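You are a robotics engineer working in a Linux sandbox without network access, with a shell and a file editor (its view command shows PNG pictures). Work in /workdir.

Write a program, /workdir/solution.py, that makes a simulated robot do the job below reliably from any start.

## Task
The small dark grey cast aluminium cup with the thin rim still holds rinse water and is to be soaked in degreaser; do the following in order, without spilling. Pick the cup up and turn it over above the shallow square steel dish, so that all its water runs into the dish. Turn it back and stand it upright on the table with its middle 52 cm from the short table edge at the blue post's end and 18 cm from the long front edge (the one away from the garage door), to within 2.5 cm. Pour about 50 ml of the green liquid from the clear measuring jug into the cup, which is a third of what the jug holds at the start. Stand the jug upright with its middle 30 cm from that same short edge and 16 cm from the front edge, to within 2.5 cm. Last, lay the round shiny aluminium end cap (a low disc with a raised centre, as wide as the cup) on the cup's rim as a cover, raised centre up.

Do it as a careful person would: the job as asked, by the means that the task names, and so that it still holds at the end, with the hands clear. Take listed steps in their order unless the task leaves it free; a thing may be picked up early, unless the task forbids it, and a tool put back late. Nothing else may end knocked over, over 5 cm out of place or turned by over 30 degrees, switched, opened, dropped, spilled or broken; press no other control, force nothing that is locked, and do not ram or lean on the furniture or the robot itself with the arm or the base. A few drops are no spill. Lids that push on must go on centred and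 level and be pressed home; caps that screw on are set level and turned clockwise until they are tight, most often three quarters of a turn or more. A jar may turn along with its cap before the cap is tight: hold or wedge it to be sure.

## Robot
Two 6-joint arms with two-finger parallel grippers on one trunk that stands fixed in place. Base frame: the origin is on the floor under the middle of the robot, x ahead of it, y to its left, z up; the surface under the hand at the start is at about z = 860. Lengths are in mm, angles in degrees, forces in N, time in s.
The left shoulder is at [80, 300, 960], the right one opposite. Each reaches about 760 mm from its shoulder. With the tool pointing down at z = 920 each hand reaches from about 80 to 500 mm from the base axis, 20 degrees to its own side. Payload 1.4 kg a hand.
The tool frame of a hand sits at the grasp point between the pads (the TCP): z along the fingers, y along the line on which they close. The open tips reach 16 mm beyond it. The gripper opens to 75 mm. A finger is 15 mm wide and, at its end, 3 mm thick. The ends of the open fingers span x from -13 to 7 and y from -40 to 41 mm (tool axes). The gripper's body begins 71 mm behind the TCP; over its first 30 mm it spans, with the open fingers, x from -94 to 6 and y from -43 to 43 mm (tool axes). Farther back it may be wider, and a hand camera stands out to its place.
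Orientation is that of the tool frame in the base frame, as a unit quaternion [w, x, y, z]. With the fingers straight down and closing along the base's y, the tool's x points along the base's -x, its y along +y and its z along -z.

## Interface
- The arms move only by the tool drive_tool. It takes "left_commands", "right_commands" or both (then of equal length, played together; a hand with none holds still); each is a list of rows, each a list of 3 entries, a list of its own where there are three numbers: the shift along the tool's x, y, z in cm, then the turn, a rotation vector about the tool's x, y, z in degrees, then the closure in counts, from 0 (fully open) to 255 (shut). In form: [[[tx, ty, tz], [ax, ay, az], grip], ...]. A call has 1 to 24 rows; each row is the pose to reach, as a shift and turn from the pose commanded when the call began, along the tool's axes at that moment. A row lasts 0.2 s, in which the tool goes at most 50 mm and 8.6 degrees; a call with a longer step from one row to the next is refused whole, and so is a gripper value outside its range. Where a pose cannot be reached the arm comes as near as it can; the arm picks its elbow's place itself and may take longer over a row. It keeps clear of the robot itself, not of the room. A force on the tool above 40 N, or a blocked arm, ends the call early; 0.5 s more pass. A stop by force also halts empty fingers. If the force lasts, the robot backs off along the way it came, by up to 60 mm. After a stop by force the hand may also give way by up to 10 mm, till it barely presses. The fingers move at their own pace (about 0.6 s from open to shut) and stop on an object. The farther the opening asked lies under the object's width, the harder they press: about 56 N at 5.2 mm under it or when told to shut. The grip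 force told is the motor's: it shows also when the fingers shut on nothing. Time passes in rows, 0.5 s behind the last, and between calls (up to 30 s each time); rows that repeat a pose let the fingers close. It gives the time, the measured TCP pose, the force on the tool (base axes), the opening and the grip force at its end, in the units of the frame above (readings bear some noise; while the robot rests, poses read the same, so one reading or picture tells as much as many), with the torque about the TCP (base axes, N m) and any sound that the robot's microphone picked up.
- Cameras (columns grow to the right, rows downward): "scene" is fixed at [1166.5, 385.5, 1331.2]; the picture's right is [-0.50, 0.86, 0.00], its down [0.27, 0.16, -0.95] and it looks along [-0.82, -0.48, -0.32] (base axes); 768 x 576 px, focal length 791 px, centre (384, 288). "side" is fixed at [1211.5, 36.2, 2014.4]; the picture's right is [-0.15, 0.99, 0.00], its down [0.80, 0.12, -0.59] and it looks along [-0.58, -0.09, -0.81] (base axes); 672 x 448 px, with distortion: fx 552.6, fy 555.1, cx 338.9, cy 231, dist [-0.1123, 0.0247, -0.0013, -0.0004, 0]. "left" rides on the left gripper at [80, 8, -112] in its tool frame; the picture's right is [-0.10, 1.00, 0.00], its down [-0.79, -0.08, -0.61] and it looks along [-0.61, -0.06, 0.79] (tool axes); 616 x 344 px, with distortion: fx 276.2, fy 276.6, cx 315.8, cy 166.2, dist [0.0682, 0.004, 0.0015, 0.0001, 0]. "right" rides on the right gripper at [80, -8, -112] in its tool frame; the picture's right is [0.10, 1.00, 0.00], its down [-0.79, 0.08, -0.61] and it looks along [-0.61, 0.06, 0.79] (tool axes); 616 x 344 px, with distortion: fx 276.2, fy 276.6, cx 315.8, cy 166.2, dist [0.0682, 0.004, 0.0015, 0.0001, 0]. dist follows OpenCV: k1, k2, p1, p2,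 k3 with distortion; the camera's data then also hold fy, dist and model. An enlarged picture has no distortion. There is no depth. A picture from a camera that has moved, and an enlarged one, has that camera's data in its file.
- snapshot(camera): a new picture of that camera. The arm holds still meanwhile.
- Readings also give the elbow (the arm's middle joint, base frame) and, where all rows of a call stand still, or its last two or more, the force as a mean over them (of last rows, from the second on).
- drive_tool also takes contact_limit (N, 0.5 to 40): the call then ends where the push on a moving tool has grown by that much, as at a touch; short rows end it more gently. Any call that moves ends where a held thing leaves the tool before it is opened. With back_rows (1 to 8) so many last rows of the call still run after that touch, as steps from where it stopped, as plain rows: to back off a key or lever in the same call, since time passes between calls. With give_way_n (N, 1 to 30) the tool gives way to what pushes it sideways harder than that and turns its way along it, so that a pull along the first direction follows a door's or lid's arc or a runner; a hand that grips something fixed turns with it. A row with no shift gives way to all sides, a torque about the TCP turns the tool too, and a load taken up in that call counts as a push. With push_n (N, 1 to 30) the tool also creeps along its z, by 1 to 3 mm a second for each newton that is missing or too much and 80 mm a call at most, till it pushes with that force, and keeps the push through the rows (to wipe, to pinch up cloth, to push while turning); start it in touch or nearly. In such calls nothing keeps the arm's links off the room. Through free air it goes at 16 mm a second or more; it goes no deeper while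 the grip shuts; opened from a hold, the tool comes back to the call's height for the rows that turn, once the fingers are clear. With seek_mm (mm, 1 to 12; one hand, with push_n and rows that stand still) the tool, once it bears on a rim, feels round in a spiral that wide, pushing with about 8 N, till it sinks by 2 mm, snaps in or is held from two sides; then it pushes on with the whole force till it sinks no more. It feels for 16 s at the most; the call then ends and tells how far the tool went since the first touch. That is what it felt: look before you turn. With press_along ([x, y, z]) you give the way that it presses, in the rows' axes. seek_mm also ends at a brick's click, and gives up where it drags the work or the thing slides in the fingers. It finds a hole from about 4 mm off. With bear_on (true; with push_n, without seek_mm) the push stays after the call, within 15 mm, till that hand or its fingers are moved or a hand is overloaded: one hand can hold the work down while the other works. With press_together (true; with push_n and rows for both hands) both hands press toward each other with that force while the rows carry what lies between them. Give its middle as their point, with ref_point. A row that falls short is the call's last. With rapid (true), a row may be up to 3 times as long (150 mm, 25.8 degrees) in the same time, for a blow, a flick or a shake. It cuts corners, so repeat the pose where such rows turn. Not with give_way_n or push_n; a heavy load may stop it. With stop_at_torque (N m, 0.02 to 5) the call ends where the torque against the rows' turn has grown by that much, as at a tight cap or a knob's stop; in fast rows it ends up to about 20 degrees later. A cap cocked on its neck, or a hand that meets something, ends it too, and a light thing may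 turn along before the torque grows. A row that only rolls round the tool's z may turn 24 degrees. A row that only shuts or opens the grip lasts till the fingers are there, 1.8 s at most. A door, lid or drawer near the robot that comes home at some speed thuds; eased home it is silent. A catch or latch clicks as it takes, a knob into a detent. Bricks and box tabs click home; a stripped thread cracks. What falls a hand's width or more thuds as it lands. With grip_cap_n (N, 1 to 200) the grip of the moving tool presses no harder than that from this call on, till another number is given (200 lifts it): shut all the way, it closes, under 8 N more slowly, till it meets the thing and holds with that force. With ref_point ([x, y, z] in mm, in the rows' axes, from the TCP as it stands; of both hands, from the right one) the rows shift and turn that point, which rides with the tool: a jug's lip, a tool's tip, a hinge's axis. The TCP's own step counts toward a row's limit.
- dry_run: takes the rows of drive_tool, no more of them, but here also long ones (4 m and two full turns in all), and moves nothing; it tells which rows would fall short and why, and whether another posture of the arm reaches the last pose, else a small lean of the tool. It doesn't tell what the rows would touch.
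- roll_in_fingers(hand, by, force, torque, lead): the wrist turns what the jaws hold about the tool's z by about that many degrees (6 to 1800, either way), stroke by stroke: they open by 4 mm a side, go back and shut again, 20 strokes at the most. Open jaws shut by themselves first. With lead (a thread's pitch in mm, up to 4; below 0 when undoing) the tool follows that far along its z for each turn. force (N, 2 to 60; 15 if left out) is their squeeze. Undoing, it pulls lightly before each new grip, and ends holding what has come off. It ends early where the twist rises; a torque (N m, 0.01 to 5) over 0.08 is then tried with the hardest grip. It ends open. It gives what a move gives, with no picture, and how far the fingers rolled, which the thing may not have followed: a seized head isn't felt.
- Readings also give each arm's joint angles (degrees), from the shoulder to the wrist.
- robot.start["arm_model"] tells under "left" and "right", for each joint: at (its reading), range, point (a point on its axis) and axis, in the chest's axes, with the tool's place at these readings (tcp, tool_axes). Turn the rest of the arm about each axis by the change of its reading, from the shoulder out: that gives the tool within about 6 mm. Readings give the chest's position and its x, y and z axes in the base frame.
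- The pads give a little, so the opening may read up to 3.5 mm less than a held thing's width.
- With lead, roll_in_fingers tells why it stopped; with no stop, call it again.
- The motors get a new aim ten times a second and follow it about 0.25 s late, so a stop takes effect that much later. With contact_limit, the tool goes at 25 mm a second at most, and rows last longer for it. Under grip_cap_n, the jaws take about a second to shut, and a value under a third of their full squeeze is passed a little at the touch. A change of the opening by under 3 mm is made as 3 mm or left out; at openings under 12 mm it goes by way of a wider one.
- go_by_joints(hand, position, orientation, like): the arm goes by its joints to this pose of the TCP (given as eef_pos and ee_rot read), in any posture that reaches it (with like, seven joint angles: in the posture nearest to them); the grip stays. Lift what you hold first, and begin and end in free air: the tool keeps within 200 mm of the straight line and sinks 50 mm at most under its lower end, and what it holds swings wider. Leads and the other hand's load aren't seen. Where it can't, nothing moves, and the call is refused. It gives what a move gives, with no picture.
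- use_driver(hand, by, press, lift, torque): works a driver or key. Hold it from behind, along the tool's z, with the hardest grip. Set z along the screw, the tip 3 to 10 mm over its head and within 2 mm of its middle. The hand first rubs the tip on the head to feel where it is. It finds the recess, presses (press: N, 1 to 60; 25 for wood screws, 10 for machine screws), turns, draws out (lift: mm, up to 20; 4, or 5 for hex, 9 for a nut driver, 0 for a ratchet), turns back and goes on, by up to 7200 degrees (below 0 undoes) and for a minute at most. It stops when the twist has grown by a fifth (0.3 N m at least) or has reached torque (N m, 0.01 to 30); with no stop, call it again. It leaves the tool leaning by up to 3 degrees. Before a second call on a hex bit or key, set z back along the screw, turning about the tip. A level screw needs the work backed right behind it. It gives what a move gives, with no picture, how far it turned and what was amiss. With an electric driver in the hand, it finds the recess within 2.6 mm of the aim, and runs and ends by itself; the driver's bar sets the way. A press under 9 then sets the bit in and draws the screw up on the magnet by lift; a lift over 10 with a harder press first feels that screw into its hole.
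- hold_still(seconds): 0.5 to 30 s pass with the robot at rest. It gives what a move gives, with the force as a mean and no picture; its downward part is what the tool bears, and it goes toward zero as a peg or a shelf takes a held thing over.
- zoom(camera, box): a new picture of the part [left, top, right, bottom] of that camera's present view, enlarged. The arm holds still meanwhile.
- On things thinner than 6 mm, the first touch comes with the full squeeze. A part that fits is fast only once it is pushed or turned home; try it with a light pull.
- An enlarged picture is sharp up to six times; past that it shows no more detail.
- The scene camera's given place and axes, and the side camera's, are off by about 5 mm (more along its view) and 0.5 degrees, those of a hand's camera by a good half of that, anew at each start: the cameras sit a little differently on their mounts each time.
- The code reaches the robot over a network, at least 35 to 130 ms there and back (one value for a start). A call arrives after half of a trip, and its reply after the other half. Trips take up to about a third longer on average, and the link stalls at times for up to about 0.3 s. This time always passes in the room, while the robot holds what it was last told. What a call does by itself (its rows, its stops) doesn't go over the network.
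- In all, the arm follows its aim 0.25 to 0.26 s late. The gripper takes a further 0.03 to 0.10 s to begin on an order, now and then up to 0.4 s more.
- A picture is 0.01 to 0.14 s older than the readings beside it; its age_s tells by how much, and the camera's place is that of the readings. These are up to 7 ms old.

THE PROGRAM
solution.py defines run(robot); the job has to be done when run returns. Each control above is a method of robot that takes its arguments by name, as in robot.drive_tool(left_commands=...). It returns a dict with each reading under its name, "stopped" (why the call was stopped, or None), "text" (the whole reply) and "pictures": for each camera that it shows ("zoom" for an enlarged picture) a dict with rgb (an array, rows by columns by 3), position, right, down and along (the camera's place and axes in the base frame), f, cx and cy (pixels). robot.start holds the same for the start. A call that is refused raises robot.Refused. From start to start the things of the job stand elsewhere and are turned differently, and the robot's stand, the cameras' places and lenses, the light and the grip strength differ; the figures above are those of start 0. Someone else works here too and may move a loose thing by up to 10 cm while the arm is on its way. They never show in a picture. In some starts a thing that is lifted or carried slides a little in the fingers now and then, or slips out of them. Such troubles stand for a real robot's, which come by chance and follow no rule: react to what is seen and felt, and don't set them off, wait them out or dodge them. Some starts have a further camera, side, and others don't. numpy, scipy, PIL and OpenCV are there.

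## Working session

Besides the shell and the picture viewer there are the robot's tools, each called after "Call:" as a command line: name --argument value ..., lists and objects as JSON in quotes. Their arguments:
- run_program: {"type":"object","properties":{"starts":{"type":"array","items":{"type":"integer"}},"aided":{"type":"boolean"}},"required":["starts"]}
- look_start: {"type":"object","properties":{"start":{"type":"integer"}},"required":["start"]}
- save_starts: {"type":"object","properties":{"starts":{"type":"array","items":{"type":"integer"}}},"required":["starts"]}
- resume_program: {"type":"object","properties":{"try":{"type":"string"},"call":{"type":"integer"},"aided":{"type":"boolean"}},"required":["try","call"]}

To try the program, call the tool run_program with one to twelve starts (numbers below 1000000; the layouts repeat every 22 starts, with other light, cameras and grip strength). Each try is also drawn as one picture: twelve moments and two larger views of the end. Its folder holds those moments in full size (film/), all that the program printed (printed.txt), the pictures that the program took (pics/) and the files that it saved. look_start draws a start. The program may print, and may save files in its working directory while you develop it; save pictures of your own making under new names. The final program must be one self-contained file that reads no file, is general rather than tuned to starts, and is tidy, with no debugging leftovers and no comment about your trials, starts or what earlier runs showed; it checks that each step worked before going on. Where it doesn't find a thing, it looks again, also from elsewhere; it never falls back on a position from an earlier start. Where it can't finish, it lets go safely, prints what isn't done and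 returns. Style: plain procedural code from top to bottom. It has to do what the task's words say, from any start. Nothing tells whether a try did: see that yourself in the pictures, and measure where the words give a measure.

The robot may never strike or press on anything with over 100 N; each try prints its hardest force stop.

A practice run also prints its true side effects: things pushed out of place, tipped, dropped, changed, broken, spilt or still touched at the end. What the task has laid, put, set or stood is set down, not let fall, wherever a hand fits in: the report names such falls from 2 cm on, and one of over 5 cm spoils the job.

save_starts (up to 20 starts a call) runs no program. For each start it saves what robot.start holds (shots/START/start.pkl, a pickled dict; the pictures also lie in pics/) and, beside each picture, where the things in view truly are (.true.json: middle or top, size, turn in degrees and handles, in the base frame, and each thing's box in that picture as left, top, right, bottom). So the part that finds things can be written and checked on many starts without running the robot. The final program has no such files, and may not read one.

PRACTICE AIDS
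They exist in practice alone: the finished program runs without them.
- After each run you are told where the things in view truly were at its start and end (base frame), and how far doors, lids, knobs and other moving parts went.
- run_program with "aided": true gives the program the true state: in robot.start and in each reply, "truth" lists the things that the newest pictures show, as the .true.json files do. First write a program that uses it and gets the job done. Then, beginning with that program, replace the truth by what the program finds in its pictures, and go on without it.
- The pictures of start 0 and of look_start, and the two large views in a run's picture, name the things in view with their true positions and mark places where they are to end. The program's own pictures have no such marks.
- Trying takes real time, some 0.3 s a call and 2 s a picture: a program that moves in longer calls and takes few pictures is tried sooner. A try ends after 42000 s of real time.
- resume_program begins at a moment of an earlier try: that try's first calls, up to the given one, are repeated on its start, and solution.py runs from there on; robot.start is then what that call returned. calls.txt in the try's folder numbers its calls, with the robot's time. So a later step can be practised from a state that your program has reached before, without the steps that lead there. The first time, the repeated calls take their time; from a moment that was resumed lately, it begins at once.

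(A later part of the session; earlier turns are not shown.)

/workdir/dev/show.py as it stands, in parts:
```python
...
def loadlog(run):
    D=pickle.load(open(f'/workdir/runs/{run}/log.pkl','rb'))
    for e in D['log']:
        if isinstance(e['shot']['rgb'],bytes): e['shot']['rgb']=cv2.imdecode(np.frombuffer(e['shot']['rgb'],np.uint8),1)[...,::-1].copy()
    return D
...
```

View /tmp/a.png

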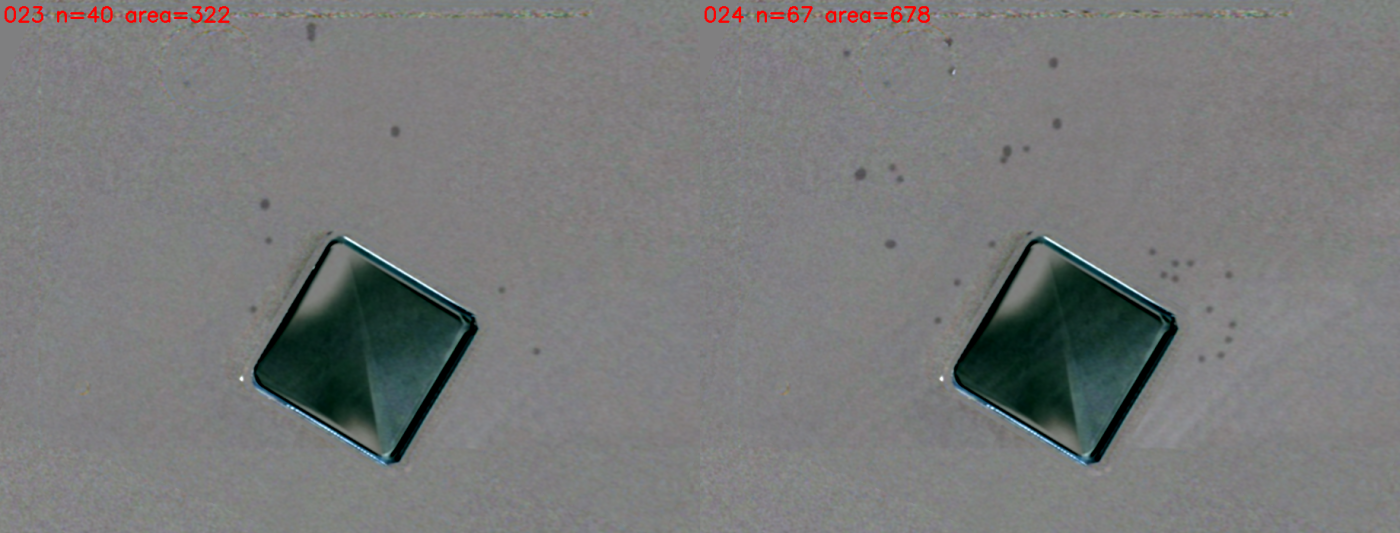

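```bash
cd /workdir/runs; for s in 14 16 3 6 9; do echo "== $s"; tac 017_start$s/dev.txt | sed '/PICK cap/q' | tac | cut -c1-170 | tail -24; done
```

```text
== 14
[261 424.7] PICK cap
[267 431.9]  fit 80 cap at [689.1, -55.8, 859.0] moved [1.7, -2.6, -1.0] [0.0, 0.0, 0.0] q 0.55 seen 1.00
[271 434.9]  fit 82 cap at [689.4, -53.6, 858.7] moved [2.0, 0.2, -1.3] [0.0, 0.0, 0.0] q 0.52 seen 1.00
[275 437.9]  fit 84 cap at [691.1, -55.0, 861.1] moved [3.3, -1.3, 1.1] [0.0, 0.0, 0.0] q 0.59 seen 1.00
[278 440.6]  fit 85 cap at [692.1, -53.4, 860.5] moved [4.1, -0.1, 8.4] [0.8, -2.1, -0.0] q 0.57 seen 0.84
[279 440.6]  fit 86 cap at [690.5, -53.6, 860.7] moved [2.5, -0.3, 0.7] [-0.1, -1.7, -0.0] q 0.69 seen 0.84
[279 440.6]  fit 86 cap at [691.6, -53.4, 860.6] moved [-0.5, -0.0, 0.1] [-0.6, 0.1, -0.0] q 0.68 seen 0.85
[285 447.1]  fit 87 cap at [691.7, -53.9, 880.4] moved [3.7, 0.8, 6.9] [0.5, -0.8, 0.0] q 0.61 seen 0.86
[286 447.1]  fit 88 cap at [689.2, -54.2, 880.9] moved [1.1, 0.5, -0.5] [0.4, -0.2, 0.0] q 0.65 seen 0.85
[286 447.1]  fit 88 cap at [690.3, -54.0, 880.8] moved [-1.4, -0.2, 0.4] [0.0, 0.6, 0.0] q 0.65 seen 0.85
[286 447.1] picked right err [-0.2, -0.5, 1.1] F [-2.8, -1.4, -1.7] open 61.20 cap at [689.2, -54.2, 880.9] tilt 2.75 true 1 cerr [-0.2, -2.3, -0.6]
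[293 456.2]  fit 89 cap at [620.3, 53.4, 939.2] moved [1.7, 2.4, 5.8] [-2.6, 3.9, -0.0] q 0.47 seen 0.89
[294 456.2]  fit 90 cap at [619.2, 50.9, 939.8] moved [1.4, 0.8, -2.2] [-3.2, 3.9, -0.1] q 0.57 seen 0.89
[294 456.2]  fit 90 cap at [620.8, 52.7, 939.4] moved [0.5, -0.7, 0.2] [-0.6, 0.1, 0.0] q 0.56 seen 0.90
[296 456.2]  fit 92 cup at [618.2, 53.3, 859.5] moved [-0.7, 2.8, -0.5] [0.0, 0.0, 0.0] q 0.59 seen 0.86
[302 462.6]  fit 93 cap at [621.0, 44.1, 910.4] moved [3.1, -6.8, -5.7] [-6.0, 7.0, 0.0] q 0.50 seen 0.99
[303 462.6]  fit 94 cap at [617.6, 51.4, 924.4] moved [1.2, 1.5, -1.8] [-2.6, 3.7, 0.0] q 0.56 seen 0.89
[303 462.6]  fit 94 cap at [620.3, 42.9, 910.7] moved [-0.6, -1.1, 0.3] [0.2, 0.1, -0.0] q 0.51 seen 0.99
[305 462.6]  fit 96 cup at [621.1, 51.2, 858.6] moved [2.3, 0.2, -1.4] [0.0, 0.0, 0.0] q 0.53 seen 0.79
[310 469.6] let go right err [-0.3, 0.3, 2.9] F [1.3, 0.9, 1.4] open 61.20 cap at [618.8, 51.5, 914.9] tilt 0.11 true 4 cerr [1.8, -1.5, -3.6]
[316 479.7]  fit 98 cap at [618.3, 52.5, 910.5] moved [-0.5, 1.0, -4.5] [0.0, 0.0, 0.0] q 0.57 seen 1.00
[318 486.3] DONE cover_cup
[318 486.3] corner [-0.3, -7.1] jug [ 3.  -0.5] dish [-2.3 -3.9] cup [-0.9 -2.5] cap [-0.7 -1.8]
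== 16
[324 519.5]  fit 101 cap at [704.7, -189.1, 859.0] moved [1.0, 0.3, -0.3] [0.4, -0.2, 0.0] q 0.70 seen 0.83
[330 525.8]  fit 102 cap at [706.1, -187.5, 874.9] moved [2.2, 0.2, 7.6] [0.2, -0.2, 0.0] q 0.55 seen 0.85
[331 525.8]  fit 103 cap at [705.2, -187.8, 875.0] moved [1.3, -0.1, -0.3] [-0.0, 0.2, -0.0] q 0.65 seen 0.84
[331 525.8]  fit 103 cap at [705.6, -187.7, 874.9] moved [-0.5, -0.1, 0.0] [-0.2, 0.2, -0.0] q 0.65 seen 0.85
[331 525.8] picked right err [-0.5, 0.5, -5.3] F [4.6, 1.0, -2.3] open 61.20 cap at [705.2, -187.8, 875.0] tilt 1.08 true 1 cerr [2.0, 1.2, -0.5]
[338 536.5]  fit 104 cap at [673.1, 4.2, 937.0] moved [0.4, -0.3, 7.5] [-0.0, 0.6, 0.1] q 0.48 seen 0.84
[339 536.5]  fit 105 cap at [672.0, 4.1, 937.1] moved [0.6, -0.4, -0.5] [-0.1, 0.7, 0.0] q 0.56 seen 0.84
[339 536.5]  fit 105 cap at [672.0, 4.1, 937.1] moved [-1.1, -0.1, 0.1] [-0.0, -0.0, -0.0] q 0.56 seen 0.84
[341 536.5]  fit 107 cup at [673.0, 2.7, 861.0] moved [2.2, -0.5, 1.0] [0.0, 0.0, 0.0] q 0.60 seen 0.91
[344 540.2]  fit 108 cap at [674.4, 5.1, 927.8] moved [0.3, 0.3, 8.6] [-0.9, 0.6, -0.1] q 0.48 seen 0.84
[345 540.2]  fit 109 cap at [672.8, 4.9, 928.0] moved [-0.7, -0.2, 0.3] [0.0, 1.0, 0.1] q 0.55 seen 0.83
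[345 540.2]  fit 109 cap at [673.7, 4.9, 928.0] moved [-0.6, -0.1, 0.1] [0.9, -0.7, 0.1] q 0.54 seen 0.84
[347 540.2]  fit 111 cup at [672.2, 2.4, 859.4] moved [0.9, -0.7, -0.6] [0.0, 0.0, 0.0] q 0.55 seen 0.77
[349 544.4] let go right err [2.3, 1.6, 4.6] F [4.7, 2.0, 1.1] open 61.20 cap at [675.9, 5.8, 917.8] tilt 10.19 true 8 cerr [0.8, -0.8, -0.8]
[355 555.0]  fit 113 cap at [676.1, 10.8, 912.7] moved [0.2, 5.0, -2.3] [0.0, 0.0, 0.0] q 0.67 seen 1.00
[356 560.7] TROUBLE in cover_cup the cap does not lie on the cup's rim
[356 560.7] RECOVER
[361 566.8]  fit 115 jug at [651.8, 222.1, 860.3] moved [-3.4, -0.6, 0.3] [0.0, -0.0, 1.0] q 0.53 seen 0.80
[365 573.2]  fit 117 dish at [556.4, -283.2, 860.5] moved [-1.7, 1.3, 0.5] [0.0, 0.0, -0.6] q 0.77 seen 1.00
[368 578.8]  fit 119 cup at [676.9, 9.4, 864.1] moved [5.3, 6.5, 4.1] [0.0, 0.0, 0.0] q 0.45 seen 1.00
[370 578.8]  fit 121 cup at [677.9, 9.4, 864.4] moved [6.4, 6.3, 4.4] [0.0, 0.0, 0.0] q 0.45 seen 1.00
[373 582.4]  fit 123 cap at [680.5, 9.5, 906.9] moved [5.7, 0.9, -8.1] [0.0, 0.0, 0.0] q 0.66 seen 1.00
[373 582.4] DONE cover_cup
[373 582.4] corner [-0.2, -6.6] jug [ 3.4 -1.4] dish [-3.8 -0.4] cup [0.9 0.4] cap [-0.3  1. ]
== 3
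[360 555.7] PICK cap
[366 561.1]  fit 121 cap at [590.3, -101.8, 858.7] moved [1.8, 1.5, -1.3] [0.0, 0.0, 0.0] q 0.64 seen 1.00
[373 567.3]  fit 123 cap at [590.2, -102.0, 858.9] moved [1.3, 0.7, -1.1] [0.0, 0.0, 0.0] q 0.63 seen 1.00
[377 570.2]  fit 125 cap at [589.3, -102.4, 859.3] moved [-0.0, 0.1, -0.7] [0.0, 0.0, 0.0] q 0.57 seen 1.00
[380 573.2]  fit 126 cap at [592.2, -102.7, 859.6] moved [2.2, -0.4, 7.2] [0.3, -1.8, 0.0] q 0.57 seen 0.88
[381 573.2]  fit 127 cap at [592.3, -103.0, 859.7] moved [2.3, -0.6, -0.6] [-0.2, -2.0, -0.0] q 0.64 seen 0.89
[381 573.2]  fit 127 cap at [592.6, -102.9, 859.6] moved [0.3, -0.2, 0.0] [-0.5, -0.3, -0.0] q 0.65 seen 0.89
[385 577.8]  fit 128 cap at [596.0, -102.4, 877.4] moved [7.4, 0.8, 7.0] [2.5, 0.8, 0.1] q 0.41 seen 0.91
[386 577.8]  fit 129 cap at [589.1, -103.2, 878.6] moved [0.5, 0.0, 0.2] [0.2, 0.4, 0.0] q 0.56 seen 0.89
[386 577.8]  fit 129 cap at [595.7, -101.4, 877.3] moved [-0.2, 1.0, -0.1] [-0.5, -0.6, -0.0] q 0.43 seen 0.90
[386 577.8] picked right err [0.4, -0.0, 0.8] F [-0.7, 0.5, -2.4] open 60.80 cap at [589.1, -103.2, 878.6] tilt 1.09 true 0 cerr [2.0, -1.2, 0.1]
[393 587.0]  fit 130 cap at [522.3, 1.6, 947.4] moved [0.9, 0.7, 7.5] [1.0, -0.1, 0.0] q 0.53 seen 0.88
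[394 587.0]  fit 131 cap at [521.4, 0.7, 947.8] moved [0.5, 0.0, 0.0] [-0.2, 0.8, -0.0] q 0.61 seen 0.89
[394 587.0]  fit 131 cap at [521.9, 1.4, 947.5] moved [-0.4, -0.2, 0.1] [-0.8, 0.7, 0.0] q 0.61 seen 0.89
[396 587.0]  fit 133 cup at [521.6, 1.7, 860.9] moved [-0.7, 0.6, 0.9] [0.0, 0.0, 0.0] q 0.72 seen 0.82
[401 592.8]  fit 134 cap at [522.3, 1.7, 925.8] moved [-0.3, 0.6, 7.8] [1.1, 0.3, 0.0] q 0.48 seen 0.88
[402 592.8]  fit 135 cap at [521.7, 1.1, 926.3] moved [-0.5, -0.0, 0.3] [-0.2, 1.2, 0.0] q 0.58 seen 0.89
[402 592.8]  fit 135 cap at [521.9, 1.3, 926.2] moved [-0.5, -0.5, 0.5] [-1.1, 0.0, 0.0] q 0.58 seen 0.89
[404 592.8]  fit 137 cup at [522.8, 1.3, 859.2] moved [0.5, 0.2, -0.8] [0.0, 0.0, 0.0] q 0.67 seen 0.62
[410 600.9] let go right err [0.2, 0.1, 3.8] F [-1.7, -1.5, 1.2] open 60.80 cap at [522.7, 1.2, 915.8] tilt 0.41 true 0 cerr [-0.3, 0.2, -1.7]
[416 608.5]  fit 139 cap at [519.1, -1.2, 917.6] moved [-3.6, -2.5, 2.6] [0.0, 0.0, 0.0] q 0.67 seen 1.00
[417 612.4] DONE cover_cup
[417 612.4] corner [1.7, -7.5] jug [3.9 1.2] dish [-1.8 -3.7] cup [-0.6 -0.9] cap [-1.6 -1.3]
== 6
[383 652.7] PICK cap
[389 659.6]  fit 118 cap at [688.7, -52.5, 858.6] moved [1.3, -4.0, -1.4] [0.0, 0.0, 0.0] q 0.58 seen 1.00
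[396 665.4]  fit 120 cap at [687.7, -49.0, 859.2] moved [0.5, 0.1, -0.8] [0.0, 0.0, 0.0] q 0.50 seen 1.00
[403 671.0]  fit 122 cap at [689.0, -50.7, 859.8] moved [1.8, -1.5, -0.2] [0.0, 0.0, 0.0] q 0.61 seen 1.00
[406 673.8]  fit 123 cap at [692.5, -47.7, 859.6] moved [4.9, 1.4, 7.3] [0.2, -1.2, -0.0] q 0.58 seen 0.89
[407 673.8]  fit 124 cap at [687.5, -48.2, 860.3] moved [-0.1, 0.9, 0.0] [0.5, -0.2, 0.0] q 0.63 seen 0.88
[407 673.8]  fit 124 cap at [694.3, -46.9, 859.4] moved [1.8, 0.8, -0.2] [0.0, -0.2, -0.0] q 0.61 seen 0.90
[413 680.0]  fit 125 cap at [694.8, -46.1, 878.8] moved [6.9, 2.4, 7.2] [1.4, -4.7, -0.1] q 0.53 seen 0.89
[414 680.0]  fit 126 cap at [689.9, -47.8, 879.3] moved [2.1, 0.7, -0.3] [1.1, -2.6, -0.0] q 0.55 seen 0.88
[414 680.0]  fit 126 cap at [694.2, -47.1, 878.8] moved [-0.6, -0.9, 0.0] [-1.1, 0.8, -0.1] q 0.53 seen 0.90
[414 680.0] picked right err [0.5, 0.5, 1.1] F [4.5, 0.8, 0.7] open 61.00 cap at [689.9, -47.8, 879.3] tilt 4.51 true 4 cerr [-1.6, 2.9, -0.2]
[420 688.1]  fit 127 cap at [612.4, 54.8, 930.3] moved [-7.1, 5.7, -7.0] [-8.3, 16.7, 0.1] q 0.41 seen 1.00
[421 688.1]  fit 128 cap at [617.3, 48.6, 945.6] moved [-0.3, 0.8, 0.0] [1.6, -1.9, 0.0] q 0.46 seen 0.86
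[421 688.1]  fit 128 cap at [614.8, 55.8, 930.0] moved [2.4, 1.0, -0.3] [0.4, -1.2, 0.0] q 0.44 seen 1.00
[423 688.1]  fit 130 cup at [621.9, 51.7, 861.7] moved [2.9, 3.5, 1.7] [0.0, 0.0, 0.0] q 0.58 seen 0.88
[429 694.6]  fit 131 cap at [612.0, 51.5, 912.5] moved [-8.8, 1.8, -7.6] [-6.4, 12.6, 0.1] q 0.38 seen 1.00
[430 694.6]  fit 132 cap at [622.6, 51.0, 928.4] moved [1.5, 2.0, 0.3] [0.8, -0.5, 0.0] q 0.43 seen 0.89
[430 694.6]  fit 132 cap at [612.3, 50.2, 912.5] moved [0.3, -1.3, -0.0] [-0.1, -2.0, 0.2] q 0.40 seen 1.00
[432 694.6]  fit 134 cup at [621.9, 50.2, 858.9] moved [2.4, 1.3, -1.1] [0.0, 0.0, 0.0] q 0.59 seen 0.91
[436 700.7] let go right err [0.4, 1.1, 6.6] F [0.6, 0.3, -0.1] open 61.00 cap at [620.3, 50.3, 918.7] tilt 0.76 true 1 cerr [-3.8, 2.3, -0.8]
[442 710.7]  fit 136 cap at [625.0, 50.0, 911.3] moved [4.7, -0.3, -3.7] [0.0, 0.0, 0.0] q 0.63 seen 1.00
[444 717.2] DONE cover_cup
[444 717.2] corner [-0.1, -10.1] jug [ 2.7 -1.3] dish [-3.4 -1.3] cup [-1.2  1.1] cap [-2.7  0.9]
== 9
[381 605.8]  fit 130 cap at [649.9, -154.8, 859.4] moved [2.2, -0.5, -0.4] [0.1, -0.1, -0.0] q 0.66 seen 0.82
[381 605.8]  fit 130 cap at [653.4, -154.5, 858.7] moved [2.3, 0.2, -0.3] [0.0, -1.1, -0.0] q 0.71 seen 0.84
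[386 611.5]  fit 131 cap at [657.2, -153.1, 881.6] moved [6.6, 1.6, 6.1] [1.0, -2.4, 0.0] q 0.52 seen 0.86
[387 611.5]  fit 132 cap at [654.4, -154.5, 882.1] moved [3.8, 0.2, -1.3] [0.4, -0.9, 0.0] q 0.62 seen 0.84
[387 611.5]  fit 132 cap at [655.8, -154.0, 881.9] moved [-1.4, -0.9, 0.3] [-0.5, 0.7, -0.0] q 0.63 seen 0.84
[387 611.5] picked right err [0.3, 0.3, 0.7] F [4.0, 1.5, -3.5] open 60.90 cap at [654.4, -154.5, 882.1] tilt 1.47 true 0 cerr [20.2, -1.6, 0.6]
[394 621.1]  fit 133 cap at [582.2, -46.8, 944.9] moved [2.5, 2.4, 7.4] [0.8, -0.4, -0.0] q 0.58 seen 0.86
[395 621.1]  fit 134 cap at [579.0, -49.6, 946.1] moved [2.9, 0.6, -0.8] [-0.0, -0.6, 0.0] q 0.61 seen 0.84
[395 621.1]  fit 134 cap at [582.4, -47.3, 945.2] moved [0.1, -0.5, 0.3] [-1.1, -0.3, -0.0] q 0.63 seen 0.85
[397 621.1]  fit 136 cup at [591.2, -50.3, 861.9] moved [9.3, 0.8, 1.9] [0.0, 0.0, 0.0] q 0.65 seen 0.91
[403 628.1]  fit 137 cap at [586.1, -49.6, 921.2] moved [3.5, 2.2, 6.5] [0.1, -0.6, 0.0] q 0.53 seen 0.85
[404 628.1]  fit 138 cap at [582.6, -51.4, 922.5] moved [2.9, 1.0, -1.0] [0.2, -0.6, -0.0] q 0.58 seen 0.83
[404 628.1]  fit 138 cap at [585.5, -50.5, 921.8] moved [-0.6, -0.9, 0.6] [-0.5, -0.4, -0.0] q 0.61 seen 0.85
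[406 628.1]  fit 140 cup at [589.7, -51.8, 858.4] moved [6.0, -1.5, -1.6] [0.0, 0.0, 0.0] q 0.60 seen 0.58
[412 636.6] let go right err [-0.1, 0.1, 1.7] F [0.5, 0.7, 0.6] open 60.90 cap at [584.2, -50.0, 913.7] tilt 0.21 true 0 cerr [8.2, 1.0, -1.8]
[418 644.7]  fit 142 cap at [592.9, -51.9, 915.5] moved [8.7, -1.9, 0.5] [0.0, 0.0, 0.0] q 0.64 seen 1.00
[419 648.6] TROUBLE in cover_cup the cap does not lie on the cup's rim
[419 648.6] RECOVER
[424 654.4]  fit 144 jug at [549.4, 170.5, 860.1] moved [-1.6, 0.8, 0.1] [0.0, -0.0, 0.6] q 0.54 seen 0.70
[428 660.6]  fit 146 dish at [563.9, -394.0, 861.1] moved [-3.9, 1.1, 1.1] [0.0, 0.0, 0.3] q 0.74 seen 1.00
[431 665.3]  fit 148 cup at [582.8, -48.1, 863.8] moved [-1.8, 1.9, 3.8] [0.0, 0.0, 0.0] q 0.50 seen 1.00
[434 669.4]  fit 150 cap at [583.5, -48.4, 912.3] moved [-11.3, 4.2, -2.7] [0.0, 0.0, 0.0] q 0.57 seen 1.00
[434 669.4] DONE cover_cup
[434 669.4] corner [3.2, -10.0] jug [ 3.9 -3.5] dish [-0.1  0.9] cup [5.6 0.2] cap [11.8 -1.2]
```

```bash
cd /workdir/dev; python show.py 014_start7 | cut -c1-1500; python - <<'EOF'
from show import *
for r in ('013_start0','013_start1','012_start0','015_start6','015_start16'):
    L=loadlog(r)['log']; print(r,len(L),[i for i,e in enumerate(L) if 'cover' in e['tag']])
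EOF
```

```text
0:run/look/shoot 1:pourscene 2:run/enlarge/shoot 3:pourscene 4:run/enlarge/shoot 5:pourscene 6:run/enlarge/shoot 7:pourscene 8:run/enlarge/shoot 9:pourscene 10:run/enlarge/shoot 11:pourscene 12:run/enlarge/shoot 13:run/enlarge/shoot 14:run/enlarge/shoot 15:run/enlarge/shoot 16:endscene
013_start0 10 []
013_start1 12 []
012_start0 10 []
015_start6 28 []
015_start16 30 []
```

```bash
cd /workdir/runs; grep -n -i -B3 -A2 "stopped\|heard" 01[3-7]_*/dev.txt | cut -c1-210 | head -90
```

```text
013_start0/dev.txt-2-[18 23.2]  fit 4 finger at [351.2, -124.3, 1103.5] moved [3.8, 2.1, -3.6] [0.0, 0.0, 0.0] q 0.82 seen 1.00
013_start0/dev.txt-3-[21 26.9]  fit 9 jug at [582.8, 105.0, 861.5] moved [-3.2, -8.0, 1.5] [0.0, 0.0, 0.0] q 0.43 seen 0.95
013_start0/dev.txt-4-[21 26.9]  fit 9 jug at [582.8, 105.0, 861.5] moved [-0.0, 0.0, -0.0] [-0.0, 0.0, -0.1] q 0.43 seen 0.95
013_start0/dev.txt:5:[22 31.1] TROUBLE the left arm stopped: left hand out of reach, approached as far as the arm can
--
013_start1/dev.txt-4-[21 27.3]  fit 9 jug at [439.8, 532.0, 860.5] moved [1.4, -0.2, 2.0] [0.0, 0.0, 1.3] q 0.17 seen 1.00
013_start1/dev.txt-5-[24 30.8]  fit 11 jug at [574.6, 351.9, 864.6] moved [-9.4, -0.1, 4.6] [0.0, 0.0, 0.0] q 0.61 seen 0.90
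013_start1/dev.txt-6-[24 30.8]  fit 11 jug at [574.7, 351.9, 864.6] moved [0.0, 0.0, -0.0] [0.0, 0.0, 0.2] q 0.61 seen 0.90
013_start1/dev.txt:7:[25 34.1] TROUBLE the left arm stopped: left hand out of reach, approached as far as the arm can
--
013_start12/dev.txt-10-[38 55.5]  fit 19 cap at [744.8, -426.3, 858.8] moved [16.8, 1.2, -1.2] [0.0, 0.0, 0.0] q 0.16 seen 1.00
013_start12/dev.txt-11-[41 58.8]  fit 21 cap at [590.5, -236.6, 857.5] moved [2.5, -1.6, -2.5] [0.0, 0.0, 0.0] q 0.16 seen 1.00
013_start12/dev.txt-12-[44 64.0]  fit 23 cap at [747.8, 105.7, 858.3] moved [5.8, 8.2, -1.7] [0.0, 0.0, 0.0] q 0.12 seen 1.00
013_start12/dev.txt:13:[51 76.1] TROUBLE the right arm stopped: right hand out of reach, approached as far as the arm can
--
013_start16/dev.txt-34-[83 131.3]       cup est [563.6, -232.3, 915.2] tilt 90.07 truth {'centre': [563.0, -259.0, 916.0], 'yaw': 177.0, 'tilt': 89, 'foot_top_z': [871.0, 961.0]} est centre [562.0, -259.7, 915.
013_start16/dev.txt-35-[84 136.2] tilt 100 right tcp [562.7, -277.2, 934.2] err [0.2, 0.1, -0.2] [-0.3, -0.1, -0.3] slack [-0.2, 0.2, -0.2, -0.7, 1.5, 0.5] F [-1.4, 1.4, -1.3] T [-0.07, 0.01, -0.03] open 61.60 
013_start16/dev.txt-36-[84 136.2]       cup est [564.0, -237.3, 940.7] tilt 99.70 truth {'centre': [563.0, -264.0, 936.0], 'yaw': 168.0, 'tilt': 97, 'foot_top_z': [889.0, 984.0]} est centre [562.2, -264.3, 936.
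013_start16/dev.txt:37:[85 136.2] stopped stopped in row 11 (right hand): the held thing left the tool; the commanded pose is now the measured one
013_start16/dev.txt:38:[85 139.4] TROUBLE the right arm stopped: stopped in row 11 (right hand): the held thing left the tool; the commanded pose is now the measured one
--
016_start3/dev.txt-18-[51 57.3]  fit 22 cup at [557.6, 11.8, 859.0] moved [-0.8, -0.6, 7.2] [-1.9, 3.3, -0.0] q 0.74 seen 0.54
016_start3/dev.txt-19-[52 57.3]  fit 23 cup at [557.5, 12.0, 859.9] moved [-0.8, -0.4, -0.0] [0.2, 1.3, -0.0] q 0.80 seen 0.52
016_start3/dev.txt-20-[52 57.3]  fit 23 cup at [557.1, 11.6, 859.0] moved [-0.5, -0.1, -0.1] [0.2, 0.4, -0.0] q 0.78 seen 0.53
016_start3/dev.txt:21:[56 61.9] stopped stopped in row 2 (right hand): the held thing left the tool; the commanded pose is now the measured one
016_start3/dev.txt:22:[56 63.3] TROUBLE in pick_up the right arm stopped: stopped in row 2 (right hand): the held thing left the tool; the commanded pose is now the measured one
016_start3/dev.txt:23:[56 63.3] TROUBLE in empty_cup the right arm stopped: stopped in row 2 (right hand): the held thing left the tool; the commanded pose is now the measured one
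016_start3/dev.txt-24-[56 63.3] RECOVER
016_start3/dev.txt-25-[56 63.3] let go right err [0.0, 0.0, 0.0] F [-1.3, -0.4, -1.3] open 0.00 cup at [564.9, 18.0, 894.8] tilt 2.12 true 0 cerr [7.7, 4.0, 34.2]
--
017_start12/dev.txt-23-[60 79.2]  fit 27 cup at [579.7, -15.0, 881.1] moved [-0.5, 0.5, 1.1] [0.1, 0.5, -0.0] q 0.82 seen 0.54
017_start12/dev.txt-24-[60 79.2]  fit 27 cup at [579.7, -15.0, 881.3] moved [-0.5, 0.4, 0.3] [-0.5, 0.8, 0.0] q 0.82 seen 0.54
017_start12/dev.txt-25-[60 79.2] picked right err [0.8, 0.6, 0.6] F [4.7, 1.9, -1.0] open 62.00 cup at [579.7, -15.0, 881.1] tilt 2.00 true 0 cerr [-0.3, 0.3, 0.6]
017_start12/dev.txt:26:[61 79.2] stopped stopped in row 6 (right hand): the held thing left the tool; the commanded pose is now the measured one
017_start12/dev.txt:27:[61 83.3] TROUBLE in empty_cup the right arm stopped: stopped in row 6 (right hand): the held thing left the tool; the commanded pose is now the measured one
017_start12/dev.txt-28-[61 83.3] RECOVER
017_start12/dev.txt-29-[61 83.3] let go right err [0.0, -0.0, -0.0] F [5.0, 2.8, -0.1] open 0.00 cup at [589.8, -20.3, 923.8] tilt 1.29 true 89 cerr [-13.6, -68.8, 60.3]
--
017_start3/dev.txt-139-[325 505.5]  fit 102 cap at [593.4, -103.5, 875.1] moved [9.8, 1.5, 6.0] [2.3, -1.8, -0.0] q 0.41 seen 0.92
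017_start3/dev.txt-140-[326 505.5]  fit 103 cap at [587.9, -104.1, 875.9] moved [4.3, 0.9, -1.2] [-0.2, -2.5, -0.0] q 0.53 seen 0.92
017_start3/dev.txt-141-[326 505.5]  fit 103 cap at [593.6, -103.1, 875.0] moved [0.2, 0.4, -0.1] [-0.0, -0.5, -0.0] q 0.40 seen 0.93
017_start3/dev.txt:142:[328 508.9] stopped stopped in row 8 (right hand): the held thing left the tool; the commanded pose is now the measured one
017_start3/dev.txt:143:[328 511.5] TROUBLE in pick_up the right arm stopped: stopped in row 8 (right hand): the held thing left the tool; the commanded pose is now the measured one
017_start3/dev.txt:144:[328 511.5] TROUBLE in cover_cup the right arm stopped: stopped in row 8 (right hand): the held thing left the tool; the commanded pose is now the measured one
017_start3/dev.txt-145-[328 511.5] RECOVER
017_start3/dev.txt-146-[328 511.5] let go right err [0.0, 0.0, 0.0] F [1.4, 0.1, -0.1] open 43.60 cap at [590.9, -101.7, 863.4] tilt 1.07 true 0 cerr [0.7, -1.7, 2.9]
--
017_start9/dev.txt-130-[325 535.1]  fit 105 cap at [657.1, -151.7, 859.1] moved [2.0, -0.6, 7.2] [-0.0, -1.7, -0.0] q 0.62 seen 0.86
017_start9/dev.txt-131-[326 535.1]  fit 106 cap at [656.7, -151.5, 858.9] moved [1.6, -0.4, -1.0] [0.0, -0.5, -0.0] q 0.66 seen 0.87
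017_start9/dev.txt-132-[326 535.1]  fit 106 cap at [658.0, -151.3, 858.6] moved [0.9, 0.4, -0.5] [0.1, 0.9, 0.0] q 0.68 seen 0.88
017_start9/dev.txt:133:[327 535.1] stopped stopped in row 5 (right hand): the held thing left the tool; the commanded pose is now the measured one
017_start9/dev.txt:134:[327 538.5] TROUBLE in pick_up the right arm stopped: stopped in row 5 (right hand): the held thing left the tool; the commanded pose is now the measured one
017_start9/dev.txt:135:[327 538.5] TROUBLE in cover_cup the right arm stopped: stopped in row 5 (right hand): the held thing left the tool; the commanded pose is now the measured one
017_start9/dev.txt-136-[327 538.5] RECOVER
017_start9/dev.txt-137-[327 538.5] let go right err [0.0, 0.0, 0.0] F [-0.2, -0.1, -0.1] open 43.50 cap at [653.8, -152.8, 866.6] tilt 1.14 true 0 cerr [20.9, 0.3, 6.1]
```

```bash
cd /workdir/dev; cat t_all.py t_plan.py | cut -c1-260
```

```text
"""whole job offline with a perfect robot and perfect sight"""
from t_plan import *
import t_plan
class R:
    Refused=KeyError
    def hold_still(s,**k): pass
W={}
def fsend(h,poses,**o):
    j,sp=backward(h,poses); W['spare']=min(W.get('spare',99),sp.min()); put(h,(poses[0][-1],poses[1][-1]))
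    if arms[h]['load']: W['lean']=max(W.get('lean',0),0 if arms[h]['way'] else tilt_of(compose(poses,arms[h]['load'][1])[1]).max())
def fgrip(h,w):
    link['readings'][h+'_opening']=w or (62 if h=='right' else 10)
    if w==0: W['o']+=f" grip(sp{backward(h,read_pose(h))[1]:.0f} p{180-tilt_of(read_pose(h)[1]):.0f} gap{hand_gap(h,true_pose(h),75,tuple(SOLIDS)):.0f})"
def flet(h):
    W['o']+=f" {arms[h]['load'][0]}(lean{tilt_of(held_pose(h)[1]):.0f} sp{backward(h,read_pose(h))[1]:.0f})"; _let(h)
import importlib; _let=sol.let_go
src=open('/tmp/lib/sol.py').read(); exec(src[src.index('def drive('):src.index('def take_up_slack')],sol.__dict__)
sol.send=fsend; sol.set_grip=fgrip; sol.let_go=flet; sol.sight=lambda *a,**k:True; sol.check_seat=lambda h:True; sol.measure_liquid=lambda h:50
if __name__=='__main__':
  for i in map(int,sys.argv[1:]):
    layout(i); R.start=link['robot'].start; link['robot']=R(); W.clear(); W['o']=f"{i} corner{foot_of('corner')[:2].astype(int)}"; t0=time.time()
    try: empty_cup(); stand('cup'); dose(); stand('jug'); cover_cup()
    except Trouble as e: W['o']+=f' TROUBLE {e}'
    print(W['o'],f"spare{W['spare']:.0f} lean{W['lean']:.0f} t{time.time()-t0:.0f}",flush=True)
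from off import *
import json,glob
def layout(i):
    st=pickle.load(open(f'/workdir/shots/{i}/start.pkl','rb')); T={}
    for f in glob.glob(f'/workdir/shots/{i}/pics/*.true.json'):
        for t in json.load(open(f))['things']: T[t['name']]=t
    set_up(Fake(st)); link['readings']=dict(st)
    for n in SOLIDS:
        p,R=tpose(T,n); forget(n,p); headings[n]=azimuth_of(R[:,0])
    forget('corner',tcorner(T))
    for h in HANDS: put(h,polar_pose(h,*PARKED))
    return T
def put(h,pose):
    x,y,z,w=Rotation.from_matrix(pose[1]).as_quat(); link['readings'].update({h+'_eef_pos':pose[0],h+'_ee_rot':[w,x,y,z]}); arms[h]['commanded']=pose
def fdrive(h,j,pace=1): put(h,forward(h,j[-1]))
sol.drive=fdrive
def eye(h,p):
    v=compose(true_pose(h),arms[h]['mount'])[0]-p; return f"az{azimuth_of(-v):.0f} el{np.degrees(np.arcsin(v[2]/length(v))):.0f} d{length(v):.0f}"
if __name__=='__main__':
  for i in map(int,sys.argv[1:]) if sys.argv[1:] else range(22):
   o=f'{i}'
   try:
    layout(i); t0=time.time()
    for h in HANDS: [travel(h,polar_pose(h,*v)) for v in VIEWS[h]+MORE_VIEWS+[PARKED]]
    for n,h in WATCHER.items(): watch(h,foot_of(n)); travel(h,polar_pose(h,*PARKED))
    g=plan_grasp('right','cup',goal_of('cup')); arms['right']['load']='cup',inverse(grasp_on('cup',g[0])); link['readings']['right_opening']=62
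    w=plan_emptying('right'); o+=f" cup p{g[0]:.0f} | psi {azimuth_of(w['lip']):.0f} d{w['direction']-bearing('right',foot_of('dish')):.0f} max{w['tilts'][-1]:.0f} H{(w['places'][[0,8,12,16,20,-1],2]-TABLE).astype(int)}"
    put('right',tipping('right',w,0.0)); watch('left',foot_of('dish')); o+=' '+eye('left',foot_of('dish'))
    for h in HANDS: put(h,polar_pose(h,*PARKED))
    arms['right']['load']=None; forget('cup',goal_of('cup')); link['readings']['right_opening']=75
    g=plan_grasp('left','jug',goal_of('jug')); arms['left']['load']='jug',inverse(grasp_on('jug',g[0])); link['readings']['left_opening']=11
    h='left'; w=plan_pouring(h,bearing(h,foot_of('cup'))+np.arange(40.,121,10)); o+=f" | jug p{g[0]:.0f} d{w['direction']:.0f} s{w['spare'].min():.0f} H{(w['places'][[0,4,8,12,13,14,15],2]-TABLE).astype(int)}"
    put(h,tipping(h,w,0.0)); watch('right',foot_of('cup')+55*Z,w['direction']+70,48,300,100,room_taken(h,tipping(h,w,np.linspace(0,80,8)))); o+=' '+eye('right',foot_of('cup')+55*Z)
    for h in HANDS: put(h,polar_pose(h,*PARKED))
    arms['left']['load']=None; forget('jug',goal_of('jug'))
    g=plan_grasp('right','cap',goal_of('cup')+55*Z); o+=f"| cap p{g[0]:.0f} s{g[1]-bearing('right',foot_of('cap')):.0f}"
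   except Trouble as e: o+=f' TROUBLE {e}'
   print(o,round(time.time()-t0,1))
```

```bash
cd /workdir/runs; sed -n 130,146p 017_start3/dev.txt | cut -c1-170; sed -n 124,138p 017_start9/dev.txt | cut -c1-170; echo; sed -n 150,160p 017_start9/dev.txt | cut -c1-170;  sed -n 12,26p 016_start3/dev.txt | cut -c1-170; sed -n 14,27p 017_start12/dev.txt | cut -c1-170; grep -l cap ../dev/x*.py ../dev/e*.py
```

```text
[298 481.1] DONE stand jug
[298 481.1] corner [1.5, -7.3] jug [4.1 1.5] dish [-2.  -3.2] cup [-0.9 -0.7] cap [-1.1 -3.1]
[298 481.1] PICK cap
[304 486.6]  fit 95 cap at [589.6, -101.2, 858.6] moved [0.6, 1.9, -1.4] [0.0, 0.0, 0.0] q 0.67 seen 1.00
[311 492.8]  fit 97 cap at [589.3, -100.5, 858.4] moved [0.3, 2.3, -1.6] [0.0, 0.0, 0.0] q 0.65 seen 1.00
[315 495.7]  fit 99 cap at [587.2, -100.8, 860.7] moved [-1.9, 1.8, 0.7] [0.0, 0.0, 0.0] q 0.57 seen 0.99
[318 498.7]  fit 100 cap at [592.5, -102.9, 858.7] moved [3.8, -0.1, 7.0] [0.3, -2.6, 0.0] q 0.55 seen 0.92
[319 498.7]  fit 101 cap at [588.4, -103.6, 859.9] moved [-0.3, -0.7, 0.2] [0.5, -0.3, -0.0] q 0.60 seen 0.89
[319 498.7]  fit 101 cap at [592.8, -102.6, 858.7] moved [0.3, 0.3, 0.0] [0.1, 0.2, 0.0] q 0.63 seen 0.91
[325 505.5]  fit 102 cap at [593.4, -103.5, 875.1] moved [9.8, 1.5, 6.0] [2.3, -1.8, -0.0] q 0.41 seen 0.92
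[326 505.5]  fit 103 cap at [587.9, -104.1, 875.9] moved [4.3, 0.9, -1.2] [-0.2, -2.5, -0.0] q 0.53 seen 0.92
[326 505.5]  fit 103 cap at [593.6, -103.1, 875.0] moved [0.2, 0.4, -0.1] [-0.0, -0.5, -0.0] q 0.40 seen 0.93
[328 508.9] stopped stopped in row 8 (right hand): the held thing left the tool; the commanded pose is now the measured one
[328 511.5] TROUBLE in pick_up the right arm stopped: stopped in row 8 (right hand): the held thing left the tool; the commanded pose is now the measured one
[328 511.5] TROUBLE in cover_cup the right arm stopped: stopped in row 8 (right hand): the held thing left the tool; the commanded pose is now the measured one
[328 511.5] RECOVER
[328 511.5] let go right err [0.0, 0.0, 0.0] F [1.4, 0.1, -0.1] open 43.60 cap at [590.9, -101.7, 863.4] tilt 1.07 true 0 cerr [0.7, -1.7, 2.9]
[305 517.1] DONE stand jug
[305 517.1] corner [3.4, -9.7] jug [ 5.8 -2.9] dish [0.6 1.7] cup [3.  0.1] cap [15.9 -1.7]
[305 517.1] PICK cap
[311 522.6]  fit 100 cap at [648.2, -149.3, 859.1] moved [-7.7, 2.4, -0.9] [0.0, 0.0, 0.0] q 0.67 seen 1.00
[318 528.8]  fit 102 cap at [656.0, -147.7, 857.7] moved [2.1, 4.1, -2.3] [0.0, 0.0, 0.0] q 0.64 seen 1.00
[322 531.9]  fit 104 cap at [659.8, -149.9, 858.0] moved [5.4, 1.6, -2.0] [0.0, 0.0, 0.0] q 0.60 seen 1.00
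[325 535.1]  fit 105 cap at [657.1, -151.7, 859.1] moved [2.0, -0.6, 7.2] [-0.0, -1.7, -0.0] q 0.62 seen 0.86
[326 535.1]  fit 106 cap at [656.7, -151.5, 858.9] moved [1.6, -0.4, -1.0] [0.0, -0.5, -0.0] q 0.66 seen 0.87
[326 535.1]  fit 106 cap at [658.0, -151.3, 858.6] moved [0.9, 0.4, -0.5] [0.1, 0.9, 0.0] q 0.68 seen 0.88
[327 535.1] stopped stopped in row 5 (right hand): the held thing left the tool; the commanded pose is now the measured one
[327 538.5] TROUBLE in pick_up the right arm stopped: stopped in row 5 (right hand): the held thing left the tool; the commanded pose is now the measured one
[327 538.5] TROUBLE in cover_cup the right arm stopped: stopped in row 5 (right hand): the held thing left the tool; the commanded pose is now the measured one
[327 538.5] RECOVER
[327 538.5] let go right err [0.0, 0.0, 0.0] F [-0.2, -0.1, -0.1] open 43.50 cap at [653.8, -152.8, 866.6] tilt 1.14 true 0 cerr [20.9, 0.3, 6.1]
[336 554.3]  fit 108 jug at [551.3, 169.5, 860.6] moved [-0.5, -1.1, 0.6] [0.0, -0.0, 0.0] q 0.53 seen 0.70

[359 586.9] PICK cap
[366 593.4]  fit 124 cap at [641.4, -154.2, 860.2] moved [-8.3, 1.2, 0.2] [0.0, 0.0, 0.0] q 0.67 seen 1.00
[373 599.6]  fit 126 cap at [647.7, -152.2, 858.5] moved [1.4, 2.9, -1.5] [0.0, 0.0, 0.0] q 0.63 seen 1.00
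[377 602.7]  fit 128 cap at [651.5, -152.7, 859.2] moved [4.9, 2.0, -0.8] [0.0, 0.0, 0.0] q 0.57 seen 1.00
[380 605.8]  fit 129 cap at [651.1, -154.7, 858.9] moved [3.5, -0.3, 7.2] [0.0, -0.6, -0.0] q 0.67 seen 0.82
[381 605.8]  fit 130 cap at [649.9, -154.8, 859.4] moved [2.2, -0.5, -0.4] [0.1, -0.1, -0.0] q 0.66 seen 0.82
[381 605.8]  fit 130 cap at [653.4, -154.5, 858.7] moved [2.3, 0.2, -0.3] [0.0, -1.1, -0.0] q 0.71 seen 0.84
[386 611.5]  fit 131 cap at [657.2, -153.1, 881.6] moved [6.6, 1.6, 6.1] [1.0, -2.4, 0.0] q 0.52 seen 0.86
[387 611.5]  fit 132 cap at [654.4, -154.5, 882.1] moved [3.8, 0.2, -1.3] [0.4, -0.9, 0.0] q 0.62 seen 0.84
[387 611.5]  fit 132 cap at [655.8, -154.0, 881.9] moved [-1.4, -0.9, 0.3] [-0.5, 0.7, -0.0] q 0.63 seen 0.84
[387 611.5] picked right err [0.3, 0.3, 0.7] F [4.0, 1.5, -3.5] open 60.90 cap at [654.4, -154.5, 882.1] tilt 1.47 true 0 cerr [20.2, -1.6, 0.6]
[31 39.7] DONE survey
[31 39.7] corner [3.9, -5.9] jug [4.7 1.7] dish [-1.3  0.7] cup [1.8 1.3] cap [ 2.1 -2.6]
[31 39.7] PICK cup
[38 46.5]  fit 17 cup at [559.1, 13.6, 861.5] moved [-0.7, -0.7, 1.5] [0.0, 0.0, 0.0] q 0.70 seen 1.00
[45 52.7]  fit 19 cup at [558.3, 12.2, 859.9] moved [-1.0, -1.9, -0.1] [0.0, 0.0, 0.0] q 0.69 seen 1.00
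[49 55.6]  fit 21 cup at [558.6, 11.2, 859.4] moved [-0.2, -2.1, -0.6] [0.0, 0.0, 0.0] q 0.76 seen 0.84
[51 57.3]  fit 22 cup at [557.6, 11.8, 859.0] moved [-0.8, -0.6, 7.2] [-1.9, 3.3, -0.0] q 0.74 seen 0.54
[52 57.3]  fit 23 cup at [557.5, 12.0, 859.9] moved [-0.8, -0.4, -0.0] [0.2, 1.3, -0.0] q 0.80 seen 0.52
[52 57.3]  fit 23 cup at [557.1, 11.6, 859.0] moved [-0.5, -0.1, -0.1] [0.2, 0.4, -0.0] q 0.78 seen 0.53
[56 61.9] stopped stopped in row 2 (right hand): the held thing left the tool; the commanded pose is now the measured one
[56 63.3] TROUBLE in pick_up the right arm stopped: stopped in row 2 (right hand): the held thing left the tool; the commanded pose is now the measured one
[56 63.3] TROUBLE in empty_cup the right arm stopped: stopped in row 2 (right hand): the held thing left the tool; the commanded pose is now the measured one
[56 63.3] RECOVER
[56 63.3] let go right err [0.0, 0.0, 0.0] F [-1.3, -0.4, -1.3] open 0.00 cup at [564.9, 18.0, 894.8] tilt 2.12 true 0 cerr [7.7, 4.0, 34.2]
[65 77.1]  fit 25 jug at [490.0, 301.1, 862.5] moved [-2.1, -2.6, 2.5] [-0.0, 0.0, 0.1] q 0.56 seen 0.89
[35 57.8] corner [0.0, -7.9] jug [ 6.2 -0.4] dish [-4.8 -2.2] cup [-3.7 -1.9] cap [-4.5  1.6]
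[35 57.8] PICK cup
[41 64.5]  fit 19 cup at [580.6, -14.1, 858.8] moved [4.3, -0.1, -1.2] [0.0, 0.0, 0.0] q 0.75 seen 1.00
[45 67.5]  fit 21 cup at [581.1, -13.0, 858.6] moved [2.4, 1.0, -1.4] [0.0, 0.0, 0.0] q 0.72 seen 1.00
[51 72.4]  fit 23 cup at [580.9, -12.0, 858.9] moved [1.1, 1.5, -1.1] [0.0, 0.0, 0.0] q 0.87 seen 0.80
[53 73.9]  fit 24 cup at [581.3, -15.5, 859.5] moved [0.8, -2.1, 7.6] [-0.2, 1.4, -0.0] q 0.82 seen 0.54
[54 73.9]  fit 25 cup at [581.3, -15.7, 859.5] moved [0.8, -2.3, -0.4] [-0.2, 1.3, -0.0] q 0.83 seen 0.54
[54 73.9]  fit 25 cup at [581.3, -15.5, 859.4] moved [-0.0, -0.1, -0.2] [-0.1, 0.5, 0.0] q 0.84 seen 0.54
[59 79.2]  fit 26 cup at [580.3, -15.4, 881.0] moved [0.1, 0.1, 8.9] [0.9, -0.5, -0.0] q 0.82 seen 0.54
[60 79.2]  fit 27 cup at [579.7, -15.0, 881.1] moved [-0.5, 0.5, 1.1] [0.1, 0.5, -0.0] q 0.82 seen 0.54
[60 79.2]  fit 27 cup at [579.7, -15.0, 881.3] moved [-0.5, 0.4, 0.3] [-0.5, 0.8, 0.0] q 0.82 seen 0.54
[60 79.2] picked right err [0.8, 0.6, 0.6] F [4.7, 1.9, -1.0] open 62.00 cup at [579.7, -15.0, 881.1] tilt 2.00 true 0 cerr [-0.3, 0.3, 0.6]
[61 79.2] stopped stopped in row 6 (right hand): the held thing left the tool; the commanded pose is now the measured one
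[61 83.3] TROUBLE in empty_cup the right arm stopped: stopped in row 6 (right hand): the held thing left the tool; the commanded pose is now the measured one
../dev/x1.py
../dev/x3.py
../dev/x4.py
```

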